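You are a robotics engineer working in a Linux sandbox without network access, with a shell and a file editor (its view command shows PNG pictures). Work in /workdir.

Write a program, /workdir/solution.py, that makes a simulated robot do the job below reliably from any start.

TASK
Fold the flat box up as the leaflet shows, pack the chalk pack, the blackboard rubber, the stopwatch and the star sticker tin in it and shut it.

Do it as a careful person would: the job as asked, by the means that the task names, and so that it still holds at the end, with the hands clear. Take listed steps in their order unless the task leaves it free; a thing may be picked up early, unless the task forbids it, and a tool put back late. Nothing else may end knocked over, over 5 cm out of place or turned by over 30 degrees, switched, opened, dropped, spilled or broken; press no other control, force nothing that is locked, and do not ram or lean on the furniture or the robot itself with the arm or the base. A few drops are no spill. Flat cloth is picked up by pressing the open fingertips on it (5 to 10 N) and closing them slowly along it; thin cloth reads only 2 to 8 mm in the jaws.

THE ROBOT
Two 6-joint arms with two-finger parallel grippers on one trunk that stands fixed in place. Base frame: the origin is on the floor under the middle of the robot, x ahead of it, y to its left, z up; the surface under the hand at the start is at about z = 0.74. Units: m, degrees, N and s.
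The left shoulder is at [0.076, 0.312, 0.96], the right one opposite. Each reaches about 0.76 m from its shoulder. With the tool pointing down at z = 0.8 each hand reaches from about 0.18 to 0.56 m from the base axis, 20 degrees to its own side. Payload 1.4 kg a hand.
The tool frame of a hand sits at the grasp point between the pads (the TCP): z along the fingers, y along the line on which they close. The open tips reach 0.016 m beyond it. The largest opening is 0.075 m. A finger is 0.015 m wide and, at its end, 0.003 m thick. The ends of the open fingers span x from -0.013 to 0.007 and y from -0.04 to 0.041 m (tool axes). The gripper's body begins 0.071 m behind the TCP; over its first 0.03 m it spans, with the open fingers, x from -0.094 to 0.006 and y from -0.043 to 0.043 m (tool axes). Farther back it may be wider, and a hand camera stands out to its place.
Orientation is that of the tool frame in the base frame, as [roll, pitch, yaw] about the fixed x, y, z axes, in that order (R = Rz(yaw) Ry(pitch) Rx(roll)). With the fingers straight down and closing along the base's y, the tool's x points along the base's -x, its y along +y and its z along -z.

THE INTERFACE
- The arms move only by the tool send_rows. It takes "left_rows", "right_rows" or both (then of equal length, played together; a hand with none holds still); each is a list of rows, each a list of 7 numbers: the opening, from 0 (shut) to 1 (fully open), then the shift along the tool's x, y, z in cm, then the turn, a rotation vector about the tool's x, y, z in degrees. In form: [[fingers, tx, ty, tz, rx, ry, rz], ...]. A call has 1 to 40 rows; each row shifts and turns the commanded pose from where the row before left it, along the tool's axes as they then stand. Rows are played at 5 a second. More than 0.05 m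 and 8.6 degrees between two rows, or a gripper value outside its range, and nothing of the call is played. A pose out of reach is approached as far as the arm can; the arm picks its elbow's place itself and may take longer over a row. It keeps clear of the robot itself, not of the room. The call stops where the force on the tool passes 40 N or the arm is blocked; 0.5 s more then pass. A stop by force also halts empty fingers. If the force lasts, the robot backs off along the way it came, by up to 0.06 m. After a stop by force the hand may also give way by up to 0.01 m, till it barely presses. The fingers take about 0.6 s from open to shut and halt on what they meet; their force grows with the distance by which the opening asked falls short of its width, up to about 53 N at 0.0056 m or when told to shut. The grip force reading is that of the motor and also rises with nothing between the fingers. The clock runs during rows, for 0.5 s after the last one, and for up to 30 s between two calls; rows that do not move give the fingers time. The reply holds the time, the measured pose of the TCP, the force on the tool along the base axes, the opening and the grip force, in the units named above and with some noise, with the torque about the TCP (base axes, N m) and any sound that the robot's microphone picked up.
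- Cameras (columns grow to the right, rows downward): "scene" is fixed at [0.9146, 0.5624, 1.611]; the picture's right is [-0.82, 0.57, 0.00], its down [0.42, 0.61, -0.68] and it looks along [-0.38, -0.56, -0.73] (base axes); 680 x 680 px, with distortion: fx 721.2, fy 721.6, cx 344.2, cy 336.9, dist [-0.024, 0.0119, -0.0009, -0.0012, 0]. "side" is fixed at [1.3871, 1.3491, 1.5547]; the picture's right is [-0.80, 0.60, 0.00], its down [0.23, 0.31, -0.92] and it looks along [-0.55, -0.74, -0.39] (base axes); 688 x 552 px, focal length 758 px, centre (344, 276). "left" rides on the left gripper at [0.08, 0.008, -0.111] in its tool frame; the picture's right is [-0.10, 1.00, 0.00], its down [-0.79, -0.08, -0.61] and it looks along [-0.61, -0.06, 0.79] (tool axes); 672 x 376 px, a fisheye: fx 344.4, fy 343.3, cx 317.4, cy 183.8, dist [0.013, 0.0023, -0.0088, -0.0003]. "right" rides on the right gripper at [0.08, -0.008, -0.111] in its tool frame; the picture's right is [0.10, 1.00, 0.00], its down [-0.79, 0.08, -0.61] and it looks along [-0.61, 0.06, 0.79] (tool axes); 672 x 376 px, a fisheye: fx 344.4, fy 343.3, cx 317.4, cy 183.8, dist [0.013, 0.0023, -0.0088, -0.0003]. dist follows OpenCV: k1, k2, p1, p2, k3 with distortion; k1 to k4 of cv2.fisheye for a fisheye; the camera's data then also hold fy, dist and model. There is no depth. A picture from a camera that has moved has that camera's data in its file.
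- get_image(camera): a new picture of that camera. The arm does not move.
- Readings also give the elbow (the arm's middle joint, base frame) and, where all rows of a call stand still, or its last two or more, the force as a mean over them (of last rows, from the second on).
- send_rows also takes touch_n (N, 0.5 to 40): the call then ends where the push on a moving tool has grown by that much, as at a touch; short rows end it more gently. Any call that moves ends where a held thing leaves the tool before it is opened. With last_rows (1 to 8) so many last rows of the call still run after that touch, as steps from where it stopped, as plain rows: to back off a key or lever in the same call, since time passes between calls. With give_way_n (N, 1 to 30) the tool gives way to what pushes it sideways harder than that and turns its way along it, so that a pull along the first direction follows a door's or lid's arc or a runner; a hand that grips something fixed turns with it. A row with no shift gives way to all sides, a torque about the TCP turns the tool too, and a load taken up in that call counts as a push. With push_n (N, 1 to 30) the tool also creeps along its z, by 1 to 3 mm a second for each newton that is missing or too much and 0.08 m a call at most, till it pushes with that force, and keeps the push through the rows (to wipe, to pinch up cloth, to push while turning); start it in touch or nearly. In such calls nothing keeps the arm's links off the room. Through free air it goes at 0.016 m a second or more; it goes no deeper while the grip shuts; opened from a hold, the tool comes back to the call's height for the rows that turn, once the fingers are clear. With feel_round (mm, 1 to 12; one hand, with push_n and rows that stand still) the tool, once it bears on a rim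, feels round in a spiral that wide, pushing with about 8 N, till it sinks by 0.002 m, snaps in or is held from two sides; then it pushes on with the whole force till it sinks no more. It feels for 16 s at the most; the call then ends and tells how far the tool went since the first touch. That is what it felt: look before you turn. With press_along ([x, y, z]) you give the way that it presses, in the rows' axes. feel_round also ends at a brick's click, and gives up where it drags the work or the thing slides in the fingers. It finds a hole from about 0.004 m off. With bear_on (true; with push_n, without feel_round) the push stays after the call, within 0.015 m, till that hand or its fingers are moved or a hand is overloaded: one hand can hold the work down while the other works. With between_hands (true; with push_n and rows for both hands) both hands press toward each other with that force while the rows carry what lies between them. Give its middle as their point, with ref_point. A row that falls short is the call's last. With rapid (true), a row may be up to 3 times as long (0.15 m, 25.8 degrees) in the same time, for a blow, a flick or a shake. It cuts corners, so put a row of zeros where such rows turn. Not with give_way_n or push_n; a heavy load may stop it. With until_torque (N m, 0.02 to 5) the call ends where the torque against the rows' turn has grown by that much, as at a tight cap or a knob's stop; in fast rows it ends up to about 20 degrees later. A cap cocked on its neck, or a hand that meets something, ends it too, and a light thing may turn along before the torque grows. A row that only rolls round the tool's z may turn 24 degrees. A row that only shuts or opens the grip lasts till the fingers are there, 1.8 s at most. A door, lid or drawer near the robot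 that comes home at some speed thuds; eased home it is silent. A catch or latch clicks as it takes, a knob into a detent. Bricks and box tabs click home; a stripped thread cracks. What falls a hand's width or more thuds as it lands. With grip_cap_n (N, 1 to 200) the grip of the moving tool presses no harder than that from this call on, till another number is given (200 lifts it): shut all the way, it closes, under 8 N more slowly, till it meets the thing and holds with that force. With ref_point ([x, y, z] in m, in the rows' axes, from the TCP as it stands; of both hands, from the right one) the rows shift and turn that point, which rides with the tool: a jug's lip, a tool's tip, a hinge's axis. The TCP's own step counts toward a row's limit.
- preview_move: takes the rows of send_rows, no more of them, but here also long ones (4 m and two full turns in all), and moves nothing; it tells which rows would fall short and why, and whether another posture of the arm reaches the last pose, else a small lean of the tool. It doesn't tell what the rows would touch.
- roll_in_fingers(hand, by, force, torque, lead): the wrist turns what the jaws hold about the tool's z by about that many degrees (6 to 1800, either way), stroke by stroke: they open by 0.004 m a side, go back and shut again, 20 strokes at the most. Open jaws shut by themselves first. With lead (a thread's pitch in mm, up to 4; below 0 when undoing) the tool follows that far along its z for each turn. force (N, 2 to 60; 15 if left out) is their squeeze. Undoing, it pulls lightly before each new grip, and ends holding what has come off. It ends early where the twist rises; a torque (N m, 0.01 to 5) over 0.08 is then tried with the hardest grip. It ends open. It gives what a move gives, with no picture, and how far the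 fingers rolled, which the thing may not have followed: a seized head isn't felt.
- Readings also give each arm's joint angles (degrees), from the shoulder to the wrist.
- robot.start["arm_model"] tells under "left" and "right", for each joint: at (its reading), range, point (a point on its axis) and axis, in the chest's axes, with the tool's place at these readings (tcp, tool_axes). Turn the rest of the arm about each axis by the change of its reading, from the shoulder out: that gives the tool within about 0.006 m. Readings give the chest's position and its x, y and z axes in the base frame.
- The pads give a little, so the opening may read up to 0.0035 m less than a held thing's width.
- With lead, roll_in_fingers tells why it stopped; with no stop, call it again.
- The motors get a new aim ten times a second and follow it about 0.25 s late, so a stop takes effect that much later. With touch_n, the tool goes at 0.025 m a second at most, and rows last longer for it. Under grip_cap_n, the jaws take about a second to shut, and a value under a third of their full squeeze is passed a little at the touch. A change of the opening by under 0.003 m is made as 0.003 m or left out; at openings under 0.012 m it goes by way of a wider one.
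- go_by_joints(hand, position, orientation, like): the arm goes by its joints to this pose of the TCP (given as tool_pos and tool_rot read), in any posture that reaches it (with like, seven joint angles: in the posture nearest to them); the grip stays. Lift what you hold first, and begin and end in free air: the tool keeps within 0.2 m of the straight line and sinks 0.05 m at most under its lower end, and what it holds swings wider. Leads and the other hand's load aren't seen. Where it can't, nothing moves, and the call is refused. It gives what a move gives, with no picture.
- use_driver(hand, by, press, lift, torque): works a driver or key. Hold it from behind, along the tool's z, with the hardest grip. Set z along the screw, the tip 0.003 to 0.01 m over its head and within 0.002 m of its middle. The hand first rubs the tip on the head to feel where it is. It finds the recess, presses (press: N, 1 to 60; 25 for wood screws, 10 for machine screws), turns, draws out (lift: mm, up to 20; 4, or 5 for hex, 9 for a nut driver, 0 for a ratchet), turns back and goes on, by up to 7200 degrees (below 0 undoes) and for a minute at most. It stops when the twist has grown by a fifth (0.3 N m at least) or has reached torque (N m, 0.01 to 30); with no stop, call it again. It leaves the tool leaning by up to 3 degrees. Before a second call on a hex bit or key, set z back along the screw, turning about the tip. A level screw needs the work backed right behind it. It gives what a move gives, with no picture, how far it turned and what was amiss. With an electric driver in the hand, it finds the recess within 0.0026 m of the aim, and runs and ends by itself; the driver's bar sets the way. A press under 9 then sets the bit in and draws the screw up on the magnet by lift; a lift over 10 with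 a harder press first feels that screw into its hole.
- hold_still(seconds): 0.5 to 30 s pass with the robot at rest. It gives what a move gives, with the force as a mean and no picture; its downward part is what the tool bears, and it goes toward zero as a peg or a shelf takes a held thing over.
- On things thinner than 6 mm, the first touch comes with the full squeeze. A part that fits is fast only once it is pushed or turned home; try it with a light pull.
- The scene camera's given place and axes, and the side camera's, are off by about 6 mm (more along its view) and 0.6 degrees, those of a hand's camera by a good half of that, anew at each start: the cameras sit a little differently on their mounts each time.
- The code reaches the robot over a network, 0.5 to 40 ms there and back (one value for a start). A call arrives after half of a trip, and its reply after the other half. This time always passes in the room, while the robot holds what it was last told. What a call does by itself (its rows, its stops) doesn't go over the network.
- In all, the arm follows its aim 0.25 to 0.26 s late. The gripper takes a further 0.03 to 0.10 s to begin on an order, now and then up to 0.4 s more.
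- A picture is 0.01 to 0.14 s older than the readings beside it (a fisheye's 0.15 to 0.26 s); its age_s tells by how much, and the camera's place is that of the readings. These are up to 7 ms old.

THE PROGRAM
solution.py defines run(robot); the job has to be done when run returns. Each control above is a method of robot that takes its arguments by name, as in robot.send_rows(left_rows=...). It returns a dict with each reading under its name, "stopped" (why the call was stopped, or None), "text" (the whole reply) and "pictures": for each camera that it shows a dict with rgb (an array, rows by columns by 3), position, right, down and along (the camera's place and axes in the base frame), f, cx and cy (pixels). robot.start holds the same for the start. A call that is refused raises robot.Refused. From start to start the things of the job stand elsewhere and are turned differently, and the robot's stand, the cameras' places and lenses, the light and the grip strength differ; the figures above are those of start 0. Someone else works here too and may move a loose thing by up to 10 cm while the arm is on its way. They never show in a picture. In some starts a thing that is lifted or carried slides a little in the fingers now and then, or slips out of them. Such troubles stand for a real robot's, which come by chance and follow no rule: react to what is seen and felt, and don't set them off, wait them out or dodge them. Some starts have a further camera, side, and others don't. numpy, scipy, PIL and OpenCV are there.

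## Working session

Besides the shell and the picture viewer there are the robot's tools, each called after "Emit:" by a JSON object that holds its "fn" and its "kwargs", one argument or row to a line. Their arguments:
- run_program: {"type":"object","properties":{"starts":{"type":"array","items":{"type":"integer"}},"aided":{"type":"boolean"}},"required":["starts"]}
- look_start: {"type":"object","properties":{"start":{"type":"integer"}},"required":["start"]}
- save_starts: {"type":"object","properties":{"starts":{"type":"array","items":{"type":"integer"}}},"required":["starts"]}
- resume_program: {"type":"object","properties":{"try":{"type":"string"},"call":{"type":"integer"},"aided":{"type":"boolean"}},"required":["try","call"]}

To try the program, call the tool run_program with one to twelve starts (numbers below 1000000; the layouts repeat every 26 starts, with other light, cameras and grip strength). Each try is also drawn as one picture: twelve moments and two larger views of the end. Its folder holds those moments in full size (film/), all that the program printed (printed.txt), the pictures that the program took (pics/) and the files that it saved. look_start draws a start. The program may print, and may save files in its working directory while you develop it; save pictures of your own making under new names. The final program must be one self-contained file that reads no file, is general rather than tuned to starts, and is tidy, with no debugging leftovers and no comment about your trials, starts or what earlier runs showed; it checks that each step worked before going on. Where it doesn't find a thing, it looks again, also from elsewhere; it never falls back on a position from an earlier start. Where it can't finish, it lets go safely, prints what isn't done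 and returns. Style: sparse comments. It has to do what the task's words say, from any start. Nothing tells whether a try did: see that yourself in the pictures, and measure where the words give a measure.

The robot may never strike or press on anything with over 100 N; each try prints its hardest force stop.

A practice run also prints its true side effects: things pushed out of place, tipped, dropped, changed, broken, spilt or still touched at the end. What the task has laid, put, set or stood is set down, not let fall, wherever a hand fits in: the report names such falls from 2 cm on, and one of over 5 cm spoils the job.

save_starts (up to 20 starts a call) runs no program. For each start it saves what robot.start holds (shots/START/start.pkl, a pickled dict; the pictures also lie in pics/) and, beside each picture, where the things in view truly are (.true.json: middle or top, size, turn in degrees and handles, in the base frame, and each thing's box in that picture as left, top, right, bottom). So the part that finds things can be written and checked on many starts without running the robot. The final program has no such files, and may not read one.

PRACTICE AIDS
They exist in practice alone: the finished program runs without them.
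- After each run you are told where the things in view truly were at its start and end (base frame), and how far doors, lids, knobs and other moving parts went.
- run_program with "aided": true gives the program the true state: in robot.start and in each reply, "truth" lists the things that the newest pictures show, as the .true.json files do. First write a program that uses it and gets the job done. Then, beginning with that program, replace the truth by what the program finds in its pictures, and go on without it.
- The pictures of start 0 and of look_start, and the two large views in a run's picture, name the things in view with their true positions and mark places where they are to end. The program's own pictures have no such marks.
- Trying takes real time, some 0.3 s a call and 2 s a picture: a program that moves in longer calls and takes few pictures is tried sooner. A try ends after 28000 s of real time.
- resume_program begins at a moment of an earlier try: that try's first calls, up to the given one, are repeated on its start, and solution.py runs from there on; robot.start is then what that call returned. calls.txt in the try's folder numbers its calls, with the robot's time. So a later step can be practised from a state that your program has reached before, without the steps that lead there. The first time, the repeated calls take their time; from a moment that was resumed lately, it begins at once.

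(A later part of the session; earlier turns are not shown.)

```bash
cd /workdir && ls && wc -l *.py && cat mk.sh
```

```text
a1.py
a2.py
a3.py
bak
cal0.py
cal14.pkl
cal14b.pkl
core.py
dev.py
dev2.py
devbot.py
e1.py
e10.py
e11.py
e12.py
e13.py
e2.py
e3.py
e4.py
e5.py
e6.py
e7.py
e8.py
e9.py
ed.py
fit0.py
fit1.py
fit14.pkl
fitcol.py
fitcol2.py
fitcol3.py
fold.py
job.py
kin0.py
lay.py
lg.py
lib0.py
lib1.py
lid.py
mk.sh
mock.py
mock2.py
mos.py
old_core.py
old_plan.py
pack.py
pics
plan.py
runs
sc.py
scan1.py
scan2.py
scan3.py
scan4.py
scan5.py
scan6.py
sheet.py
shots
show.py
sight.py
solution.py
st1.py
start0
steps.py
t1.py
t2.py
t3.py
t4.py
t5.py
t6.py
t7.py
t8.py
tl.py
v
vt.py
x1.py
x2.py
x3.py
    20 a1.py
    28 a2.py
    14 a3.py
    31 cal0.py
   302 core.py
   109 dev.py
   113 dev2.py
    57 devbot.py
    33 e1.py
    14 e10.py
    10 e11.py
    11 e12.py
    10 e13.py
    27 e2.py
    21 e3.py
    30 e4.py
    16 e5.py
    18 e6.py
    32 e7.py
     6 e8.py
    10 e9.py
     5 ed.py
    92 fit0.py
    34 fit1.py
    53 fitcol.py
    26 fitcol2.py
    65 fitcol3.py
   470 fold.py
   251 job.py
    30 kin0.py
    18 lay.py
    25 lg.py
    79 lib0.py
    96 lib1.py
   229 lid.py
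    45 mock.py
    85 mock2.py
    19 mos.py
   276 old_core.py
   191 old_plan.py
   281 pack.py
   236 plan.py
    16 sc.py
    25 scan1.py
    25 scan2.py
    20 scan3.py
    35 scan4.py
    24 scan5.py
    20 scan6.py
    17 sheet.py
     9 show.py
   484 sight.py
  2351 solution.py
    19 st1.py
   530 steps.py
     5 t1.py
    19 t2.py
    13 t3.py
    10 t4.py
    21 t5.py
     8 t6.py
    17 t7.py
    14 t8.py
    23 tl.py
    22 vt.py
     7 x1.py
     7 x2.py
    10 x3.py
  7269 total
#!/bin/bash
cd /workdir; cat core.py plan.py sight.py job.py fold.py $(ls lid.py pack.py 2>/dev/null) dev2.py $1.py > solution.py
```

```bash
cd /workdir && cat core.py plan.py
```

```text
import copy
import heapq
import re
from collections import Counter
from contextlib import suppress
from itertools import product

import numpy as np
import cv2
from scipy import ndimage
from scipy.optimize import least_squares
from scipy.spatial.transform import Rotation

X, Y, Z = np.eye(3)
MM = 0.001


def turn(axis, degrees):
    return spin(np.asarray(axis, float) * np.radians(degrees))


def spin(v):
    return cv2.Rodrigues(np.asarray(v, float))[0]


def unspin(R):
    return Rotation.from_matrix(R).as_rotvec()


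def unit(v):
    return v / np.linalg.norm(v, axis=-1, keepdims=True)


def heading(degrees):
    return np.array([np.cos(np.radians(degrees)), np.sin(np.radians(degrees)), 0])


def wrap(degrees, period=360):
    return (degrees + period / 2) % period - period / 2


def attitude(camera, lean=0, toward=0):
    """Fingers down, camera side at one azimuth, then the wrist leaning toward another."""
    upright = np.column_stack([heading(camera), heading(camera - 90), -Z])
    return turn(heading(toward + 90), lean) @ upright


# ---------------------------------------------------------------- arm model

LOW = np.radians([-148, -88, 2, -88, 2, -118])
HIGH = np.radians([173, 118, 175, 88, 178, 118])
UPPER, FORE, CRANK = 0.264, np.hypot(0.245, 0.06), np.arctan2(0.06, 0.245)
WRIST = np.array([0.044, 0, 0.1663])
STIFFNESS = np.array([80, 80, 80, 20, 12, 12.0])
BACKLASH = np.radians([0.2, 0.7, 0.5, 0.3, 0.35, 0.35])
TIP = np.array([0, 0, 0.0145])
SPAN = 0.075


def forward(side, q):
    """TCP, tool axes, and a point on and the axis of each joint; side is 1 for the left arm."""
    q = np.moveaxis(q, -1, 0)[..., None]
    out = X * np.cos(q[0]) - side * Y * np.sin(q[0])
    across = Y * np.cos(q[0]) + side * X * np.sin(q[0])

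    def link(pitch):
        return out * np.cos(pitch) - Z * np.sin(pitch)

    base = 0 * out + [0.06, 0.3 * side, 0.96]
    shoulder = base + 0.02 * out
    elbow = shoulder + UPPER * link(q[1] - np.pi / 2)
    knuckle = elbow + FORE * link(q[1] + q[2] - np.pi / 2 - CRANK)
    pitch = q[1] + q[2] + q[3] - np.pi / 2
    ahead, under = link(pitch), link(pitch + np.pi / 2)
    wrist = knuckle + 0.074 * ahead
    z = ahead * np.sin(q[4]) - side * across * np.cos(q[4])
    y = across * np.sin(q[4]) + side * ahead * np.cos(q[4])
    c, s = np.cos(q[5]), -side * np.sin(q[5])
    R = np.stack([c * under + s * y, c * y - s * under, z], -1)
    points = np.stack([base, shoulder, elbow, knuckle, wrist, wrist], -2)
    axes = np.stack([0 * out - side * Z, across, across, across, -side * under, -side * z], -2)
    return wrist + R @ WRIST, R, points, axes


def inverse(side, p, R):
    """Joint angles and the margin in degrees to the nearest limit, for any stack of poses."""
    d = p - R @ WRIST - [0.06, 0.3 * side, 0.96]
    azimuth = np.arctan2(d[..., 1], d[..., 0])
    out = np.stack([np.cos(azimuth), np.sin(azimuth), 0 * azimuth], -1)
    across = np.stack([-out[..., 1], out[..., 0], 0 * azimuth], -1)
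    x, z = R[..., 0], R[..., 2]
    pitch = np.arctan2(-z[..., 2], (z * out).sum(-1))
    r = np.hypot(d[..., 0], d[..., 1]) - 0.02 - 0.074 * np.cos(pitch)
    h = d[..., 2] + 0.074 * np.sin(pitch)
    cosine = (r * r + h * h - UPPER ** 2 - FORE ** 2) / (2 * UPPER * FORE)
    bend = np.arccos(np.clip(cosine, -1, 1))
    lift = np.arctan2(r, h) - np.arctan2(FORE * np.sin(bend), UPPER + FORE * np.cos(bend))
    under = -out * np.sin(pitch)[..., None] - Z * np.cos(pitch)[..., None]
    roll = np.arctan2((np.cross(z, under) * x).sum(-1), (under * x).sum(-1))
    q = np.stack([-side * azimuth, lift, bend + CRANK, pitch + np.pi / 2 - lift - bend - CRANK,
                  np.arccos(np.clip(-side * (z * across).sum(-1), -1, 1)), -side * roll], -1)
    margin = np.degrees(np.minimum(q - LOW, HIGH - q).min(-1))
    stretch = np.where(cosine < 1, np.degrees(bend) - 20, -20 - 200 * (cosine - 1))
    return q, np.minimum(margin, stretch)


def push_torques(side, q, point, force):
    _, _, points, axes = forward(side, q)
    return (np.cross(point[..., None, :] - points, force[..., None, :]) * axes).sum(-1)


def weight_torques(side, q):
    p, R, points, axes = forward(side, q)
    centres = np.concatenate([(points[..., 1:5, :] + points[..., 2:, :]) / 2, (p + R @ [-0.04, 0, -0.09])[..., None, :]], -2)
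    levers = (np.cross(centres[..., None, :, :] - points[..., None, :], -Z) * axes[..., None, :]).sum(-1)
    return np.triu(levers, -1) @ (9.81 * np.array([1.3, 1.0, 0.45, 0.4, 0.8]))


class GiveUp(Exception):
    pass


    """A step was cut short, or things were not as it took them to be."""


class Short(Again):
    """The robot would not go all the way."""


class Aim:
    """Where the tool's point `at` is to be, with the opening and the force to push with."""

    def __init__(self, p, R, width=0.0, force=(0, 0, 0), at=TIP):
        self.p, self.R, self.width = np.array(p, float), R, width
        self.force, self.at = np.array(force, float), np.array(at, float)

    @property
    def tcp(self):
        return self.p - self.R @ self.at

    def but(self, by=(0, 0, 0), **changes):
        fields = dict(vars(self), **changes)
        return Aim(**dict(fields, p=fields['p'] + np.asarray(by)))

    def toward(self, goal, step, degrees):
        start = self.tcp + self.R @ goal.at
        w = unspin(self.R.T @ goal.R)
        n = int(np.ceil(max(np.linalg.norm(goal.p - start) / step, np.degrees(np.linalg.norm(w)) / degrees,
                            np.linalg.norm(goal.force - self.force) / 6, 0.5)))
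        return [Aim(start + (goal.p - start) * t, self.R @ spin(w * t), self.width + (goal.width - self.width) * t,
                    self.force + (goal.force - self.force) * t, goal.at) for t in np.arange(1, n + 1) / n]


def camera_pose(picture):
    return np.array(picture['position']), np.column_stack([picture[k] for k in ('right', 'down', 'along')])


class Arm:
    def __init__(self, bot, name):
        self.bot, self.name = bot, name
        self.side = 1 if name == 'left' else -1
        self.busy, self.load = False, np.zeros((0, 3))  # the load's outline in the tool's axes
        self.errors = np.zeros(18)  # joint offsets, the camera's shift and turn, the joints' sag per N m
        self.adopt(self.width)
        picture = bot.reply.get('pictures', {}).get(name)
        if picture:
            (p, R), (position, axes) = self.read_pose(), camera_pose(picture)
            self.mount = R.T @ (position - p), R.T @ axes

    def read(self, key):
        return np.array(self.bot.reply[f'{self.name}_{key}'])

    @property
    def width(self):
        return float(self.read('grip_width'))

    def read_pose(self):
        return self.read('tool_pos'), Rotation.from_euler('xyz', self.read('tool_rot'), degrees=True).as_matrix()

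    def joints(self):
        return inverse(self.side, *self.read_pose())[0]

    def offsets(self, q):
        return self.errors[:6] + self.errors[12:] * weight_torques(self.side, q)

    def pose(self):
        q = self.joints()
        return forward(self.side, q + self.offsets(q))[:2]

    def joints_of(self, camera):
        R = camera[1] @ self.mount[1].T
        return inverse(self.side, camera[0] - R @ self.mount[0], R)[0]

    def mounted(self, errors):
        return self.mount[0] + errors[6:9], spin(errors[9:12]) @ self.mount[1]

    def camera(self, q, errors):
        p, R = forward(self.side, q + errors[:6] + errors[12:] * weight_torques(self.side, q))[:2]
        position, axes = self.mounted(errors)
        return p + R @ position, R @ axes

    def tip(self, at=TIP):
        p, R = self.pose()
        return p + R @ at

    def adopt(self, width):
        """Take the measured pose as the commanded one, as the robot does after a stop."""
        self.q, self.slack, self.bias = self.joints(), np.zeros(6), np.zeros(6)
        self.command = self.read_pose()
        self.aim = Aim(self.tip(), self.pose()[1], width)

    def motor_joints(self, q):
        return q - self.offsets(q - self.errors[:6])

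    def command_for(self, aim):
        true = inverse(self.side, aim.tcp, aim.R)[0]
        q = self.motor_joints(true)
        self.slack = np.clip(self.slack + (q - self.q) / np.radians(0.25), -1, 1)
        self.q, self.aim = q, aim
        torques = push_torques(self.side, true, aim.p, aim.force)
        return forward(self.side, q + self.slack * BACKLASH + self.bias + torques / STIFFNESS)[:2]

    def trace(self, aims, step, degrees):
        path = [self.aim]
        for aim in aims:
            path += path[-1].toward(aim, step, degrees)
        return path[1:]

    def move(self, *aims, **options):
        self.bot.move({self: aims}, **options)

    def follow(self, *aims, stride=2, most=8, **options):
        """Move in short calls, leaning against whatever holds the soft joints back, by up to `most` N."""
        cap = most * np.array([0.5, 0.5, 0.4, 0.25, 0.18, 0.06]) / STIFFNESS
        for i in range(0, len(aims), stride):
            self.move(*aims[i:i + stride], **options)
            self.bias = np.clip(self.bias + 0.7 * (self.q - self.joints()), -cap, cap)

    def relax(self):
        self.bias = np.zeros(6)


class Bot:
    def __init__(self, robot):
        self.robot, self.reply, self.clicks = robot, robot.start, 0
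        self.left, self.right = Arm(self, 'left'), Arm(self, 'right')

    def call(self, control, **arguments):
        reply = getattr(self.robot, control)(**arguments)
        self.clicks += ' '.join(re.findall('heard.*', reply['text'])).count('click')
        if 'left_tool_pos' in reply:
            self.reply = reply
        return reply

    def wait(self, seconds):
        while seconds >= 0.5:
            self.call('hold_still', seconds=float(min(seconds, 30)))
            seconds -= 30

    def rows(self, paths):
        """Per row, each arm's numbers and the state that they leave it in."""
        rows = []
        for i in range(max(map(len, paths.values()))):
            goals = {arm: arm.command_for(path[min(i, len(path) - 1)]) for arm, path in paths.items()}
            steps = {arm: (p - arm.command[0], unspin(arm.command[1].T @ R)) for arm, (p, R) in goals.items()}
            n = int(np.ceil(max(max(np.linalg.norm(d) / 0.048, np.linalg.norm(w) / 0.145, 1) for d, w in steps.values())))
            for _ in range(n):
                rows.append({})
                for arm, (d, w) in steps.items():
                    p, R = arm.command
                    grip = float(np.clip(arm.aim.width / SPAN, 0, 1))
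                    arm.command = p + d / n, R @ spin(w / n)
                    rows[-1][arm] = [grip, *(100 * R.T @ d / n).tolist(), *np.degrees(w / n).tolist()], dict(vars(arm))
        return rows

    def move(self, aims, step=0.02, degrees=6, persist=0, **options):
        """Play the paths together, as far as they are in reach; `persist` times, go on after a stop."""
        def named(rows):
            return {f'{arm.name}_rows': [row[arm][0] for row in rows] for arm in aims}

        played = {arm: (None, dict(vars(arm))) for arm in aims}
        rows = self.rows({arm: arm.trace(path, step, degrees) for arm, path in aims.items()})
        for i in range(0, len(rows), 40):
            part = rows[i:i + 40]
            text = self.call('preview_move', **named(part))['text']
            short = [int(n) for n in re.findall(r'fall short\D*(\d+)', text)]
            part = part[:max(min(short) - 1, 0)] if short else part
            if part:
                played = part[-1]
                stopped = self.call('send_rows', **named(part), **options)['stopped']
                if stopped:
                    goals = {arm: [arm.aim] for arm in (self.left, self.right) if arm.busy or arm in aims}
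                    for arm in self.left, self.right:
                        arm.adopt((played[arm][1]['aim'] if arm in aims else arm.aim).width)
                    if persist:
                        return self.move(goals, step, degrees, persist - 1, **options)
                    raise Again(stopped)
            if short:
                for arm in aims:
                    vars(arm).update(played[arm][1])
                raise Short(text)


# ---------------------------------------------------------------- the box

TABLE = 0.74


def _panels():
    panels = {
        'base': (None, None, 0, (-101.5, 101.5, -86.5, 86.5)),
        'front': ('base', -Y, 86.5, (-101.5, 101.5, -135.6, -86.5)),
        'top': ('front', -Y, 135.6, (-98.5, 98.5, -142.4, -135.6)),
        'inner': ('top', -Y, 142.4, (-98.5, 98.5, -190.5, -142.4)),
        'back': ('base', Y, 86.5, (-101.5, 101.5, 86.5, 136.1)),
        'lid': ('back', Y, 136.1, (-97.5, 97.5, 136.1, 298.5)),
        'tuck': ('lid', Y, 298.5, (-92, 92, 298.5, 338.5)),
    }
    for s, side in ((-1, 'left'), (1, 'right')):
        def span(a, b):
            return tuple(sorted((s * a, s * b)))
        panels[f'{side} side'] = ('base', s * X, 101.5, span(101.5, 150.8) + (-83.2, 83.2))
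        panels[f'{side} front ear'] = (f'{side} side', -Y, 83.2, span(104.5, 150) + (-142, -83.2))
        panels[f'{side} back ear'] = (f'{side} side', Y, 83.2, span(104.5, 150) + (83.2, 138))
        panels[f'{side} wing'] = ('lid', s * X, 97.5, span(97.5, 137.8) + (150, 285))
    return panels


PANELS = _panels()  # parent, way out from the crease, the crease's distance, extent in the flat blank (mm)
MID = 1.4


class Box:
    """The blank's pose and its folds. Points are given in mm as they lie in the flat blank.

    The front wall's narrow top is taken to be folded as far as the inner wall.
    """

    def __init__(self, origin, yaw, angles=None):
        self.origin, self.yaw = np.array(origin, float), yaw
        self.angles = dict(angles or dict.fromkeys(PANELS, 0.0))
        self.R = turn(Z, yaw)
        self.frames = {'base': (self.R, self.origin)}

    def at(self, origin, yaw):
        return Box(origin, yaw, self.angles)

    def folded(self, angles):
        return Box(self.origin, self.yaw, {**self.angles, **angles})

    def resting_on(self, name):
        """The box tipped over so that this panel lies where it lay in the flat blank."""
        R, t = self.frame(name)
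        box = self.folded({})
        box.frames['base'] = self.R @ R.T @ self.R, self.origin + self.R @ R.T @ (self.origin - t)
        return box

    def frame(self, name):
        if name not in self.frames:
            parent, out, distance, _ = PANELS[name]
            R, t = self.frame(parent)
            crease = (out * distance + MID * Z) * MM
            fold = turn(np.cross(out, Z), self.angles['inner' if name == 'top' else name])
            self.frames[name] = R @ fold, t + R @ (crease - fold @ crease)
        return self.frames[name]

    def point(self, p, name='base'):
        R, t = self.frame(name)
        return t + np.asarray(p, float) @ R.T * MM

    def local(self, p, name='base'):
        R, t = self.frame(name)
        return (p - t) @ R / MM

    def aim(self, p, R, width=0, force=(0, 0, 0), name='base', at=TIP):
        axes = self.frame(name)[0]
        return Aim(self.point(p, name), axes @ R, width * MM, axes @ np.asarray(force, float), at)

    def distance(self, points, skip=()):
        nearest = np.full(points.shape[:-1], 1e3)
        for name, (_, _, _, (x0, x1, y0, y1)) in PANELS.items():
            if name not in skip and self.frame(name)[0][2, 2] < 0.99:
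                p = self.local(points, name)
                nearest = np.minimum(nearest, np.linalg.norm(p - np.clip(p, [x0, y0, 0], [x1, y1, 3]), axis=-1))
        return nearest * MM


# ---------------------------------------------------------------- room to move

FINGER_BALLS = np.array([[0, 2, 9, 5], [-14, 3, -3, 5], [0, 3, -5, 6], [-27, 5, -16, 7], [-6, 6, -20, 11], [-43, 8, -30, 10],
                         [-12, 12, -40, 14], [-38, 12, -46, 14], [-60, 11, -45, 12], [-76, 11, -58, 16],
                         [-90, 18, -59, 8], [-2, 19, -54, 9]]) * MM
HAND_BALLS = np.array([[-72, 22, -78, 25], [-72, -22, -78, 25], [-18, 22, -78, 25], [-18, -22, -78, 25], [-92, 31, -72, 10],
                       [-92, -31, -72, 10], [-44, 0, -120, 33], [88, 0, -121, 18], [40, 0, -117, 12], [-44, 0, -166, 37]]) * MM
LINK_BALLS = {3: np.array([[83, 7, 63, 44], [53, 2, 60, 45], [7, -3, 3, 57], [80, -18, 77, 25]]) * MM,
              2: np.array([[-7, -7, -5, 62], [42, -42, 42, 51], [140, -7, 22, 36], [224, 1, 11, 54]]) * MM,
              1: np.array([[83, -15, -6, 58]]) * MM}
RADII = np.concatenate([FINGER_BALLS, FINGER_BALLS, HAND_BALLS, *LINK_BALLS.values()])[:, 3]
FINGERS, BEHIND_FINGERS, HAND = slice(0, 24), slice(24, None), slice(0, 34)
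ABOVE_PADS = [*range(5, 12), *range(17, 34)]


def arm_balls(side, q, width):
    p, R, joints, axes = forward(side, q)
    finger = FINGER_BALLS[:, :3] + width[..., None, None] / 2 * Y
    hand = np.concatenate([finger, finger * [1, -1, 1], HAND_BALLS[:, :3] + 0 * p[..., None, :]], -2)
    balls, across = [p[..., None, :] + hand @ np.swapaxes(R, -1, -2)], axes[..., 1, :]
    for j, link in LINK_BALLS.items():
        along = unit(joints[..., j + 1, :] - joints[..., j, :])
        balls.append(joints[..., [j], :] + link[:, :3] @ np.stack([along, side * across, np.cross(along, across)], -2))
    return np.concatenate(balls, -2)


class Sweep:
    """An arm at many aims, as balls. The robot guards itself by the commanded pose, so that one is kept too."""

    def __init__(self, arm, aims):
        p, tcp, R, width, force = (np.array([getattr(aim, name) for aim in aims])
                                   for name in ('p', 'tcp', 'R', 'width', 'force'))
        q, margin = inverse(arm.side, tcp, R)
        commanded = arm.motor_joints(q) + push_torques(arm.side, q, p, force) / STIFFNESS
        self.balls, self.commanded = arm_balls(arm.side, q, width), arm_balls(arm.side, commanded, width)
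        self.load = tcp[:, None] + arm.load @ np.swapaxes(R, 1, 2)
        x, y, z = np.moveaxis(self.commanded[:, :-3], -1, 0)
        beam = np.hypot(np.maximum(x - 0.164, 0), np.maximum(z - 0.852, 0))
        post = np.hypot(np.maximum(np.hypot(x - 0.063, np.abs(y) - 0.298) - 0.056, 0), np.maximum(z - 1.02, 0))
        body = (np.minimum(beam, post) - RADII[:-3]).min(-1) - 0.005
        table = (self.balls[..., 2] - RADII)[:, BEHIND_FINGERS].min(-1) - TABLE
        limits = np.degrees(np.minimum(commanded - LOW, HIGH - commanded).min(-1))
        joints = np.min([margin + 8, limits, 152 - np.degrees(commanded[:, 2])], 0) * 0.002
        self.room = np.min([body, table, joints], 0)

    def gap_to(self, other):
        ours = self.commanded.astype(np.float32)
        own_squares, gap = (ours ** 2).sum(-1)[..., None], np.inf
        for theirs in other.commanded.astype(np.float32):
            squares = own_squares + (theirs ** 2).sum(-1) - 2 * ours @ theirs.T
            gap = np.minimum(gap, ((np.sqrt(np.abs(squares)) - RADII.astype(np.float32)).min(-1) - RADII).min(-1))
        return gap

    def gap_from(self, obstacle, part=HAND, **options):
        gaps = obstacle.distance(np.concatenate([self.balls[:, part], self.load], 1), **options)
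        return (gaps - np.r_[RADII[part], np.zeros(self.load.shape[1])]).min(-1)


class Grown:
    def __init__(self, thing, by):
        self.thing, self.by = thing, by

    def distance(self, points):
        return self.thing.distance(points) - self.by


def joint_line(arm, start, goal):
    q0, q1 = (inverse(arm.side, aim.tcp, aim.R)[0] for aim in (start, goal))
    n = int(np.degrees(np.abs(q1 - q0) * [1.4, 1.4, 1.4, 1, 1, 1]).max() / 7) + 1
    p, R = forward(arm.side, q0 + (q1 - q0) * np.linspace(0, 1, n + 1)[:, None])[:2]
    return [Aim(*pose, goal.width, at=np.zeros(3)) for pose in zip(p, R)]


def parking(arm):
    base = np.array([0.06, 0.3 * arm.side, 0])
    turns = -arm.side * np.array([-25, 5, 35, 60])
    return [Aim(base + reach * heading(a) + 0.93 * Z, attitude(a + 180, 20, a + 180), arm.aim.width)
            for a, reach in zip(turns, (0.31, 0.31, 0.33, 0.38))]


def shortfall(room, tight_start, tight_end):
    """How far a path comes too near to things, allowing for ends that are meant to be near them."""
    need, ramp = np.full(len(room), 0.015), 0.003 * np.arange(len(room)) - 0.004
    if tight_start:
        need = np.minimum(need, room[0] + ramp)
    if tight_end:
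        need = np.minimum(need, room[-1] + ramp[::-1])
    return max(0, (need - room).max())


def air_around(sweep, obstacles, berth=0):
    return np.min([sweep.room + 0.007 - berth / 2, sweep.balls[:, FINGERS, 2].min(-1) - TABLE - 0.02]
                  + [sweep.gap_from(thing) for thing in obstacles], 0)


def detours(arm, ends, obstacles, chance):
    """Some free poses not far from the ends of a way."""
    q = chance.choice([inverse(arm.side, aim.tcp, aim.R)[0] for aim in ends], 200) + chance.normal(0, 0.25, (200, 6))
    aims = [Aim(p, R, arm.aim.width, at=np.zeros(3)) for p, R in zip(*forward(arm.side, q)[:2])]
    return [aim for aim, room in zip(aims, air_around(Sweep(arm, aims), obstacles)) if room > 0.025][:8]


def travel(bot, goals, obstacles, berth, chance=None):
    """Take one or both hands to their goals through free air; the other one steps aside if it has to."""
    arms = bot.left, bot.right
    stops = [[arm.aim, goals.get(arm, arm.aim)] + parking(arm) for arm in arms]
    for arm, own in zip(arms, stops):
        own += [aim.but(Z * (0.93 - aim.p[2])) for aim in own[:2] if aim.p[2] < 0.9]
        if chance:
            own += detours(arm, own[:2], obstacles, chance)
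        if arm.busy:
            del own[1:]
    still = [[Sweep(arm, [aim]) for aim in own] for arm, own in zip(arms, stops)]
    lines = {}

    def cost(k, a, b, other):
        if (k, a, b) not in lines:
            line = joint_line(arms[k], stops[k][a], stops[k][b])
            sweep = Sweep(arms[k], line)
            lines[k, a, b] = line, sweep, air_around(sweep, obstacles, berth)
        line, sweep, room = lines[k, a, b]
        gap = sweep.gap_to(still[1 - k][other]) - berth
        begins = a == 0 and (other == 0 or other == 1 and arms[1 - k] not in goals)
        ends = b == 1 and (arms[1 - k].busy or other == 1 and arms[1 - k] in goals)
        return 4 + len(line) + 1e4 * max(shortfall(room, a < 2, b < 2), shortfall(gap, begins, ends))

    queue, seen = [(0, (0, 0), [])], set()
    while queue:
        total, state, legs = heapq.heappop(queue)
        if total > 220:
            return False
        if all(at == 1 or arm not in goals for arm, at in zip(arms, state)):
            break
        if state not in seen:
            seen.add(state)
            for k in (0, 1):
                for b in range(1, len(stops[k])):
                    after = (b, state[1]) if k == 0 else (state[0], b)
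                    if after not in seen:
                        heapq.heappush(queue, (total + cost(k, state[k], b, state[1 - k]), after, legs + [(k, state[k], b)]))
    for k, a, b in legs:
        line = lines[k, a, b][0]
        try:
            arms[k].move(*line[1:], step=0.045, degrees=8)
        except Short:
            reached = np.argmin([np.linalg.norm(aim.p - arms[k].aim.tcp) for aim in line])
            arms[k].move(*line[reached::-1][1:] or line[:1], step=0.045, degrees=8)
            raise
        arms[k].aim = stops[k][b].but(force=np.zeros(3))
    return True
```

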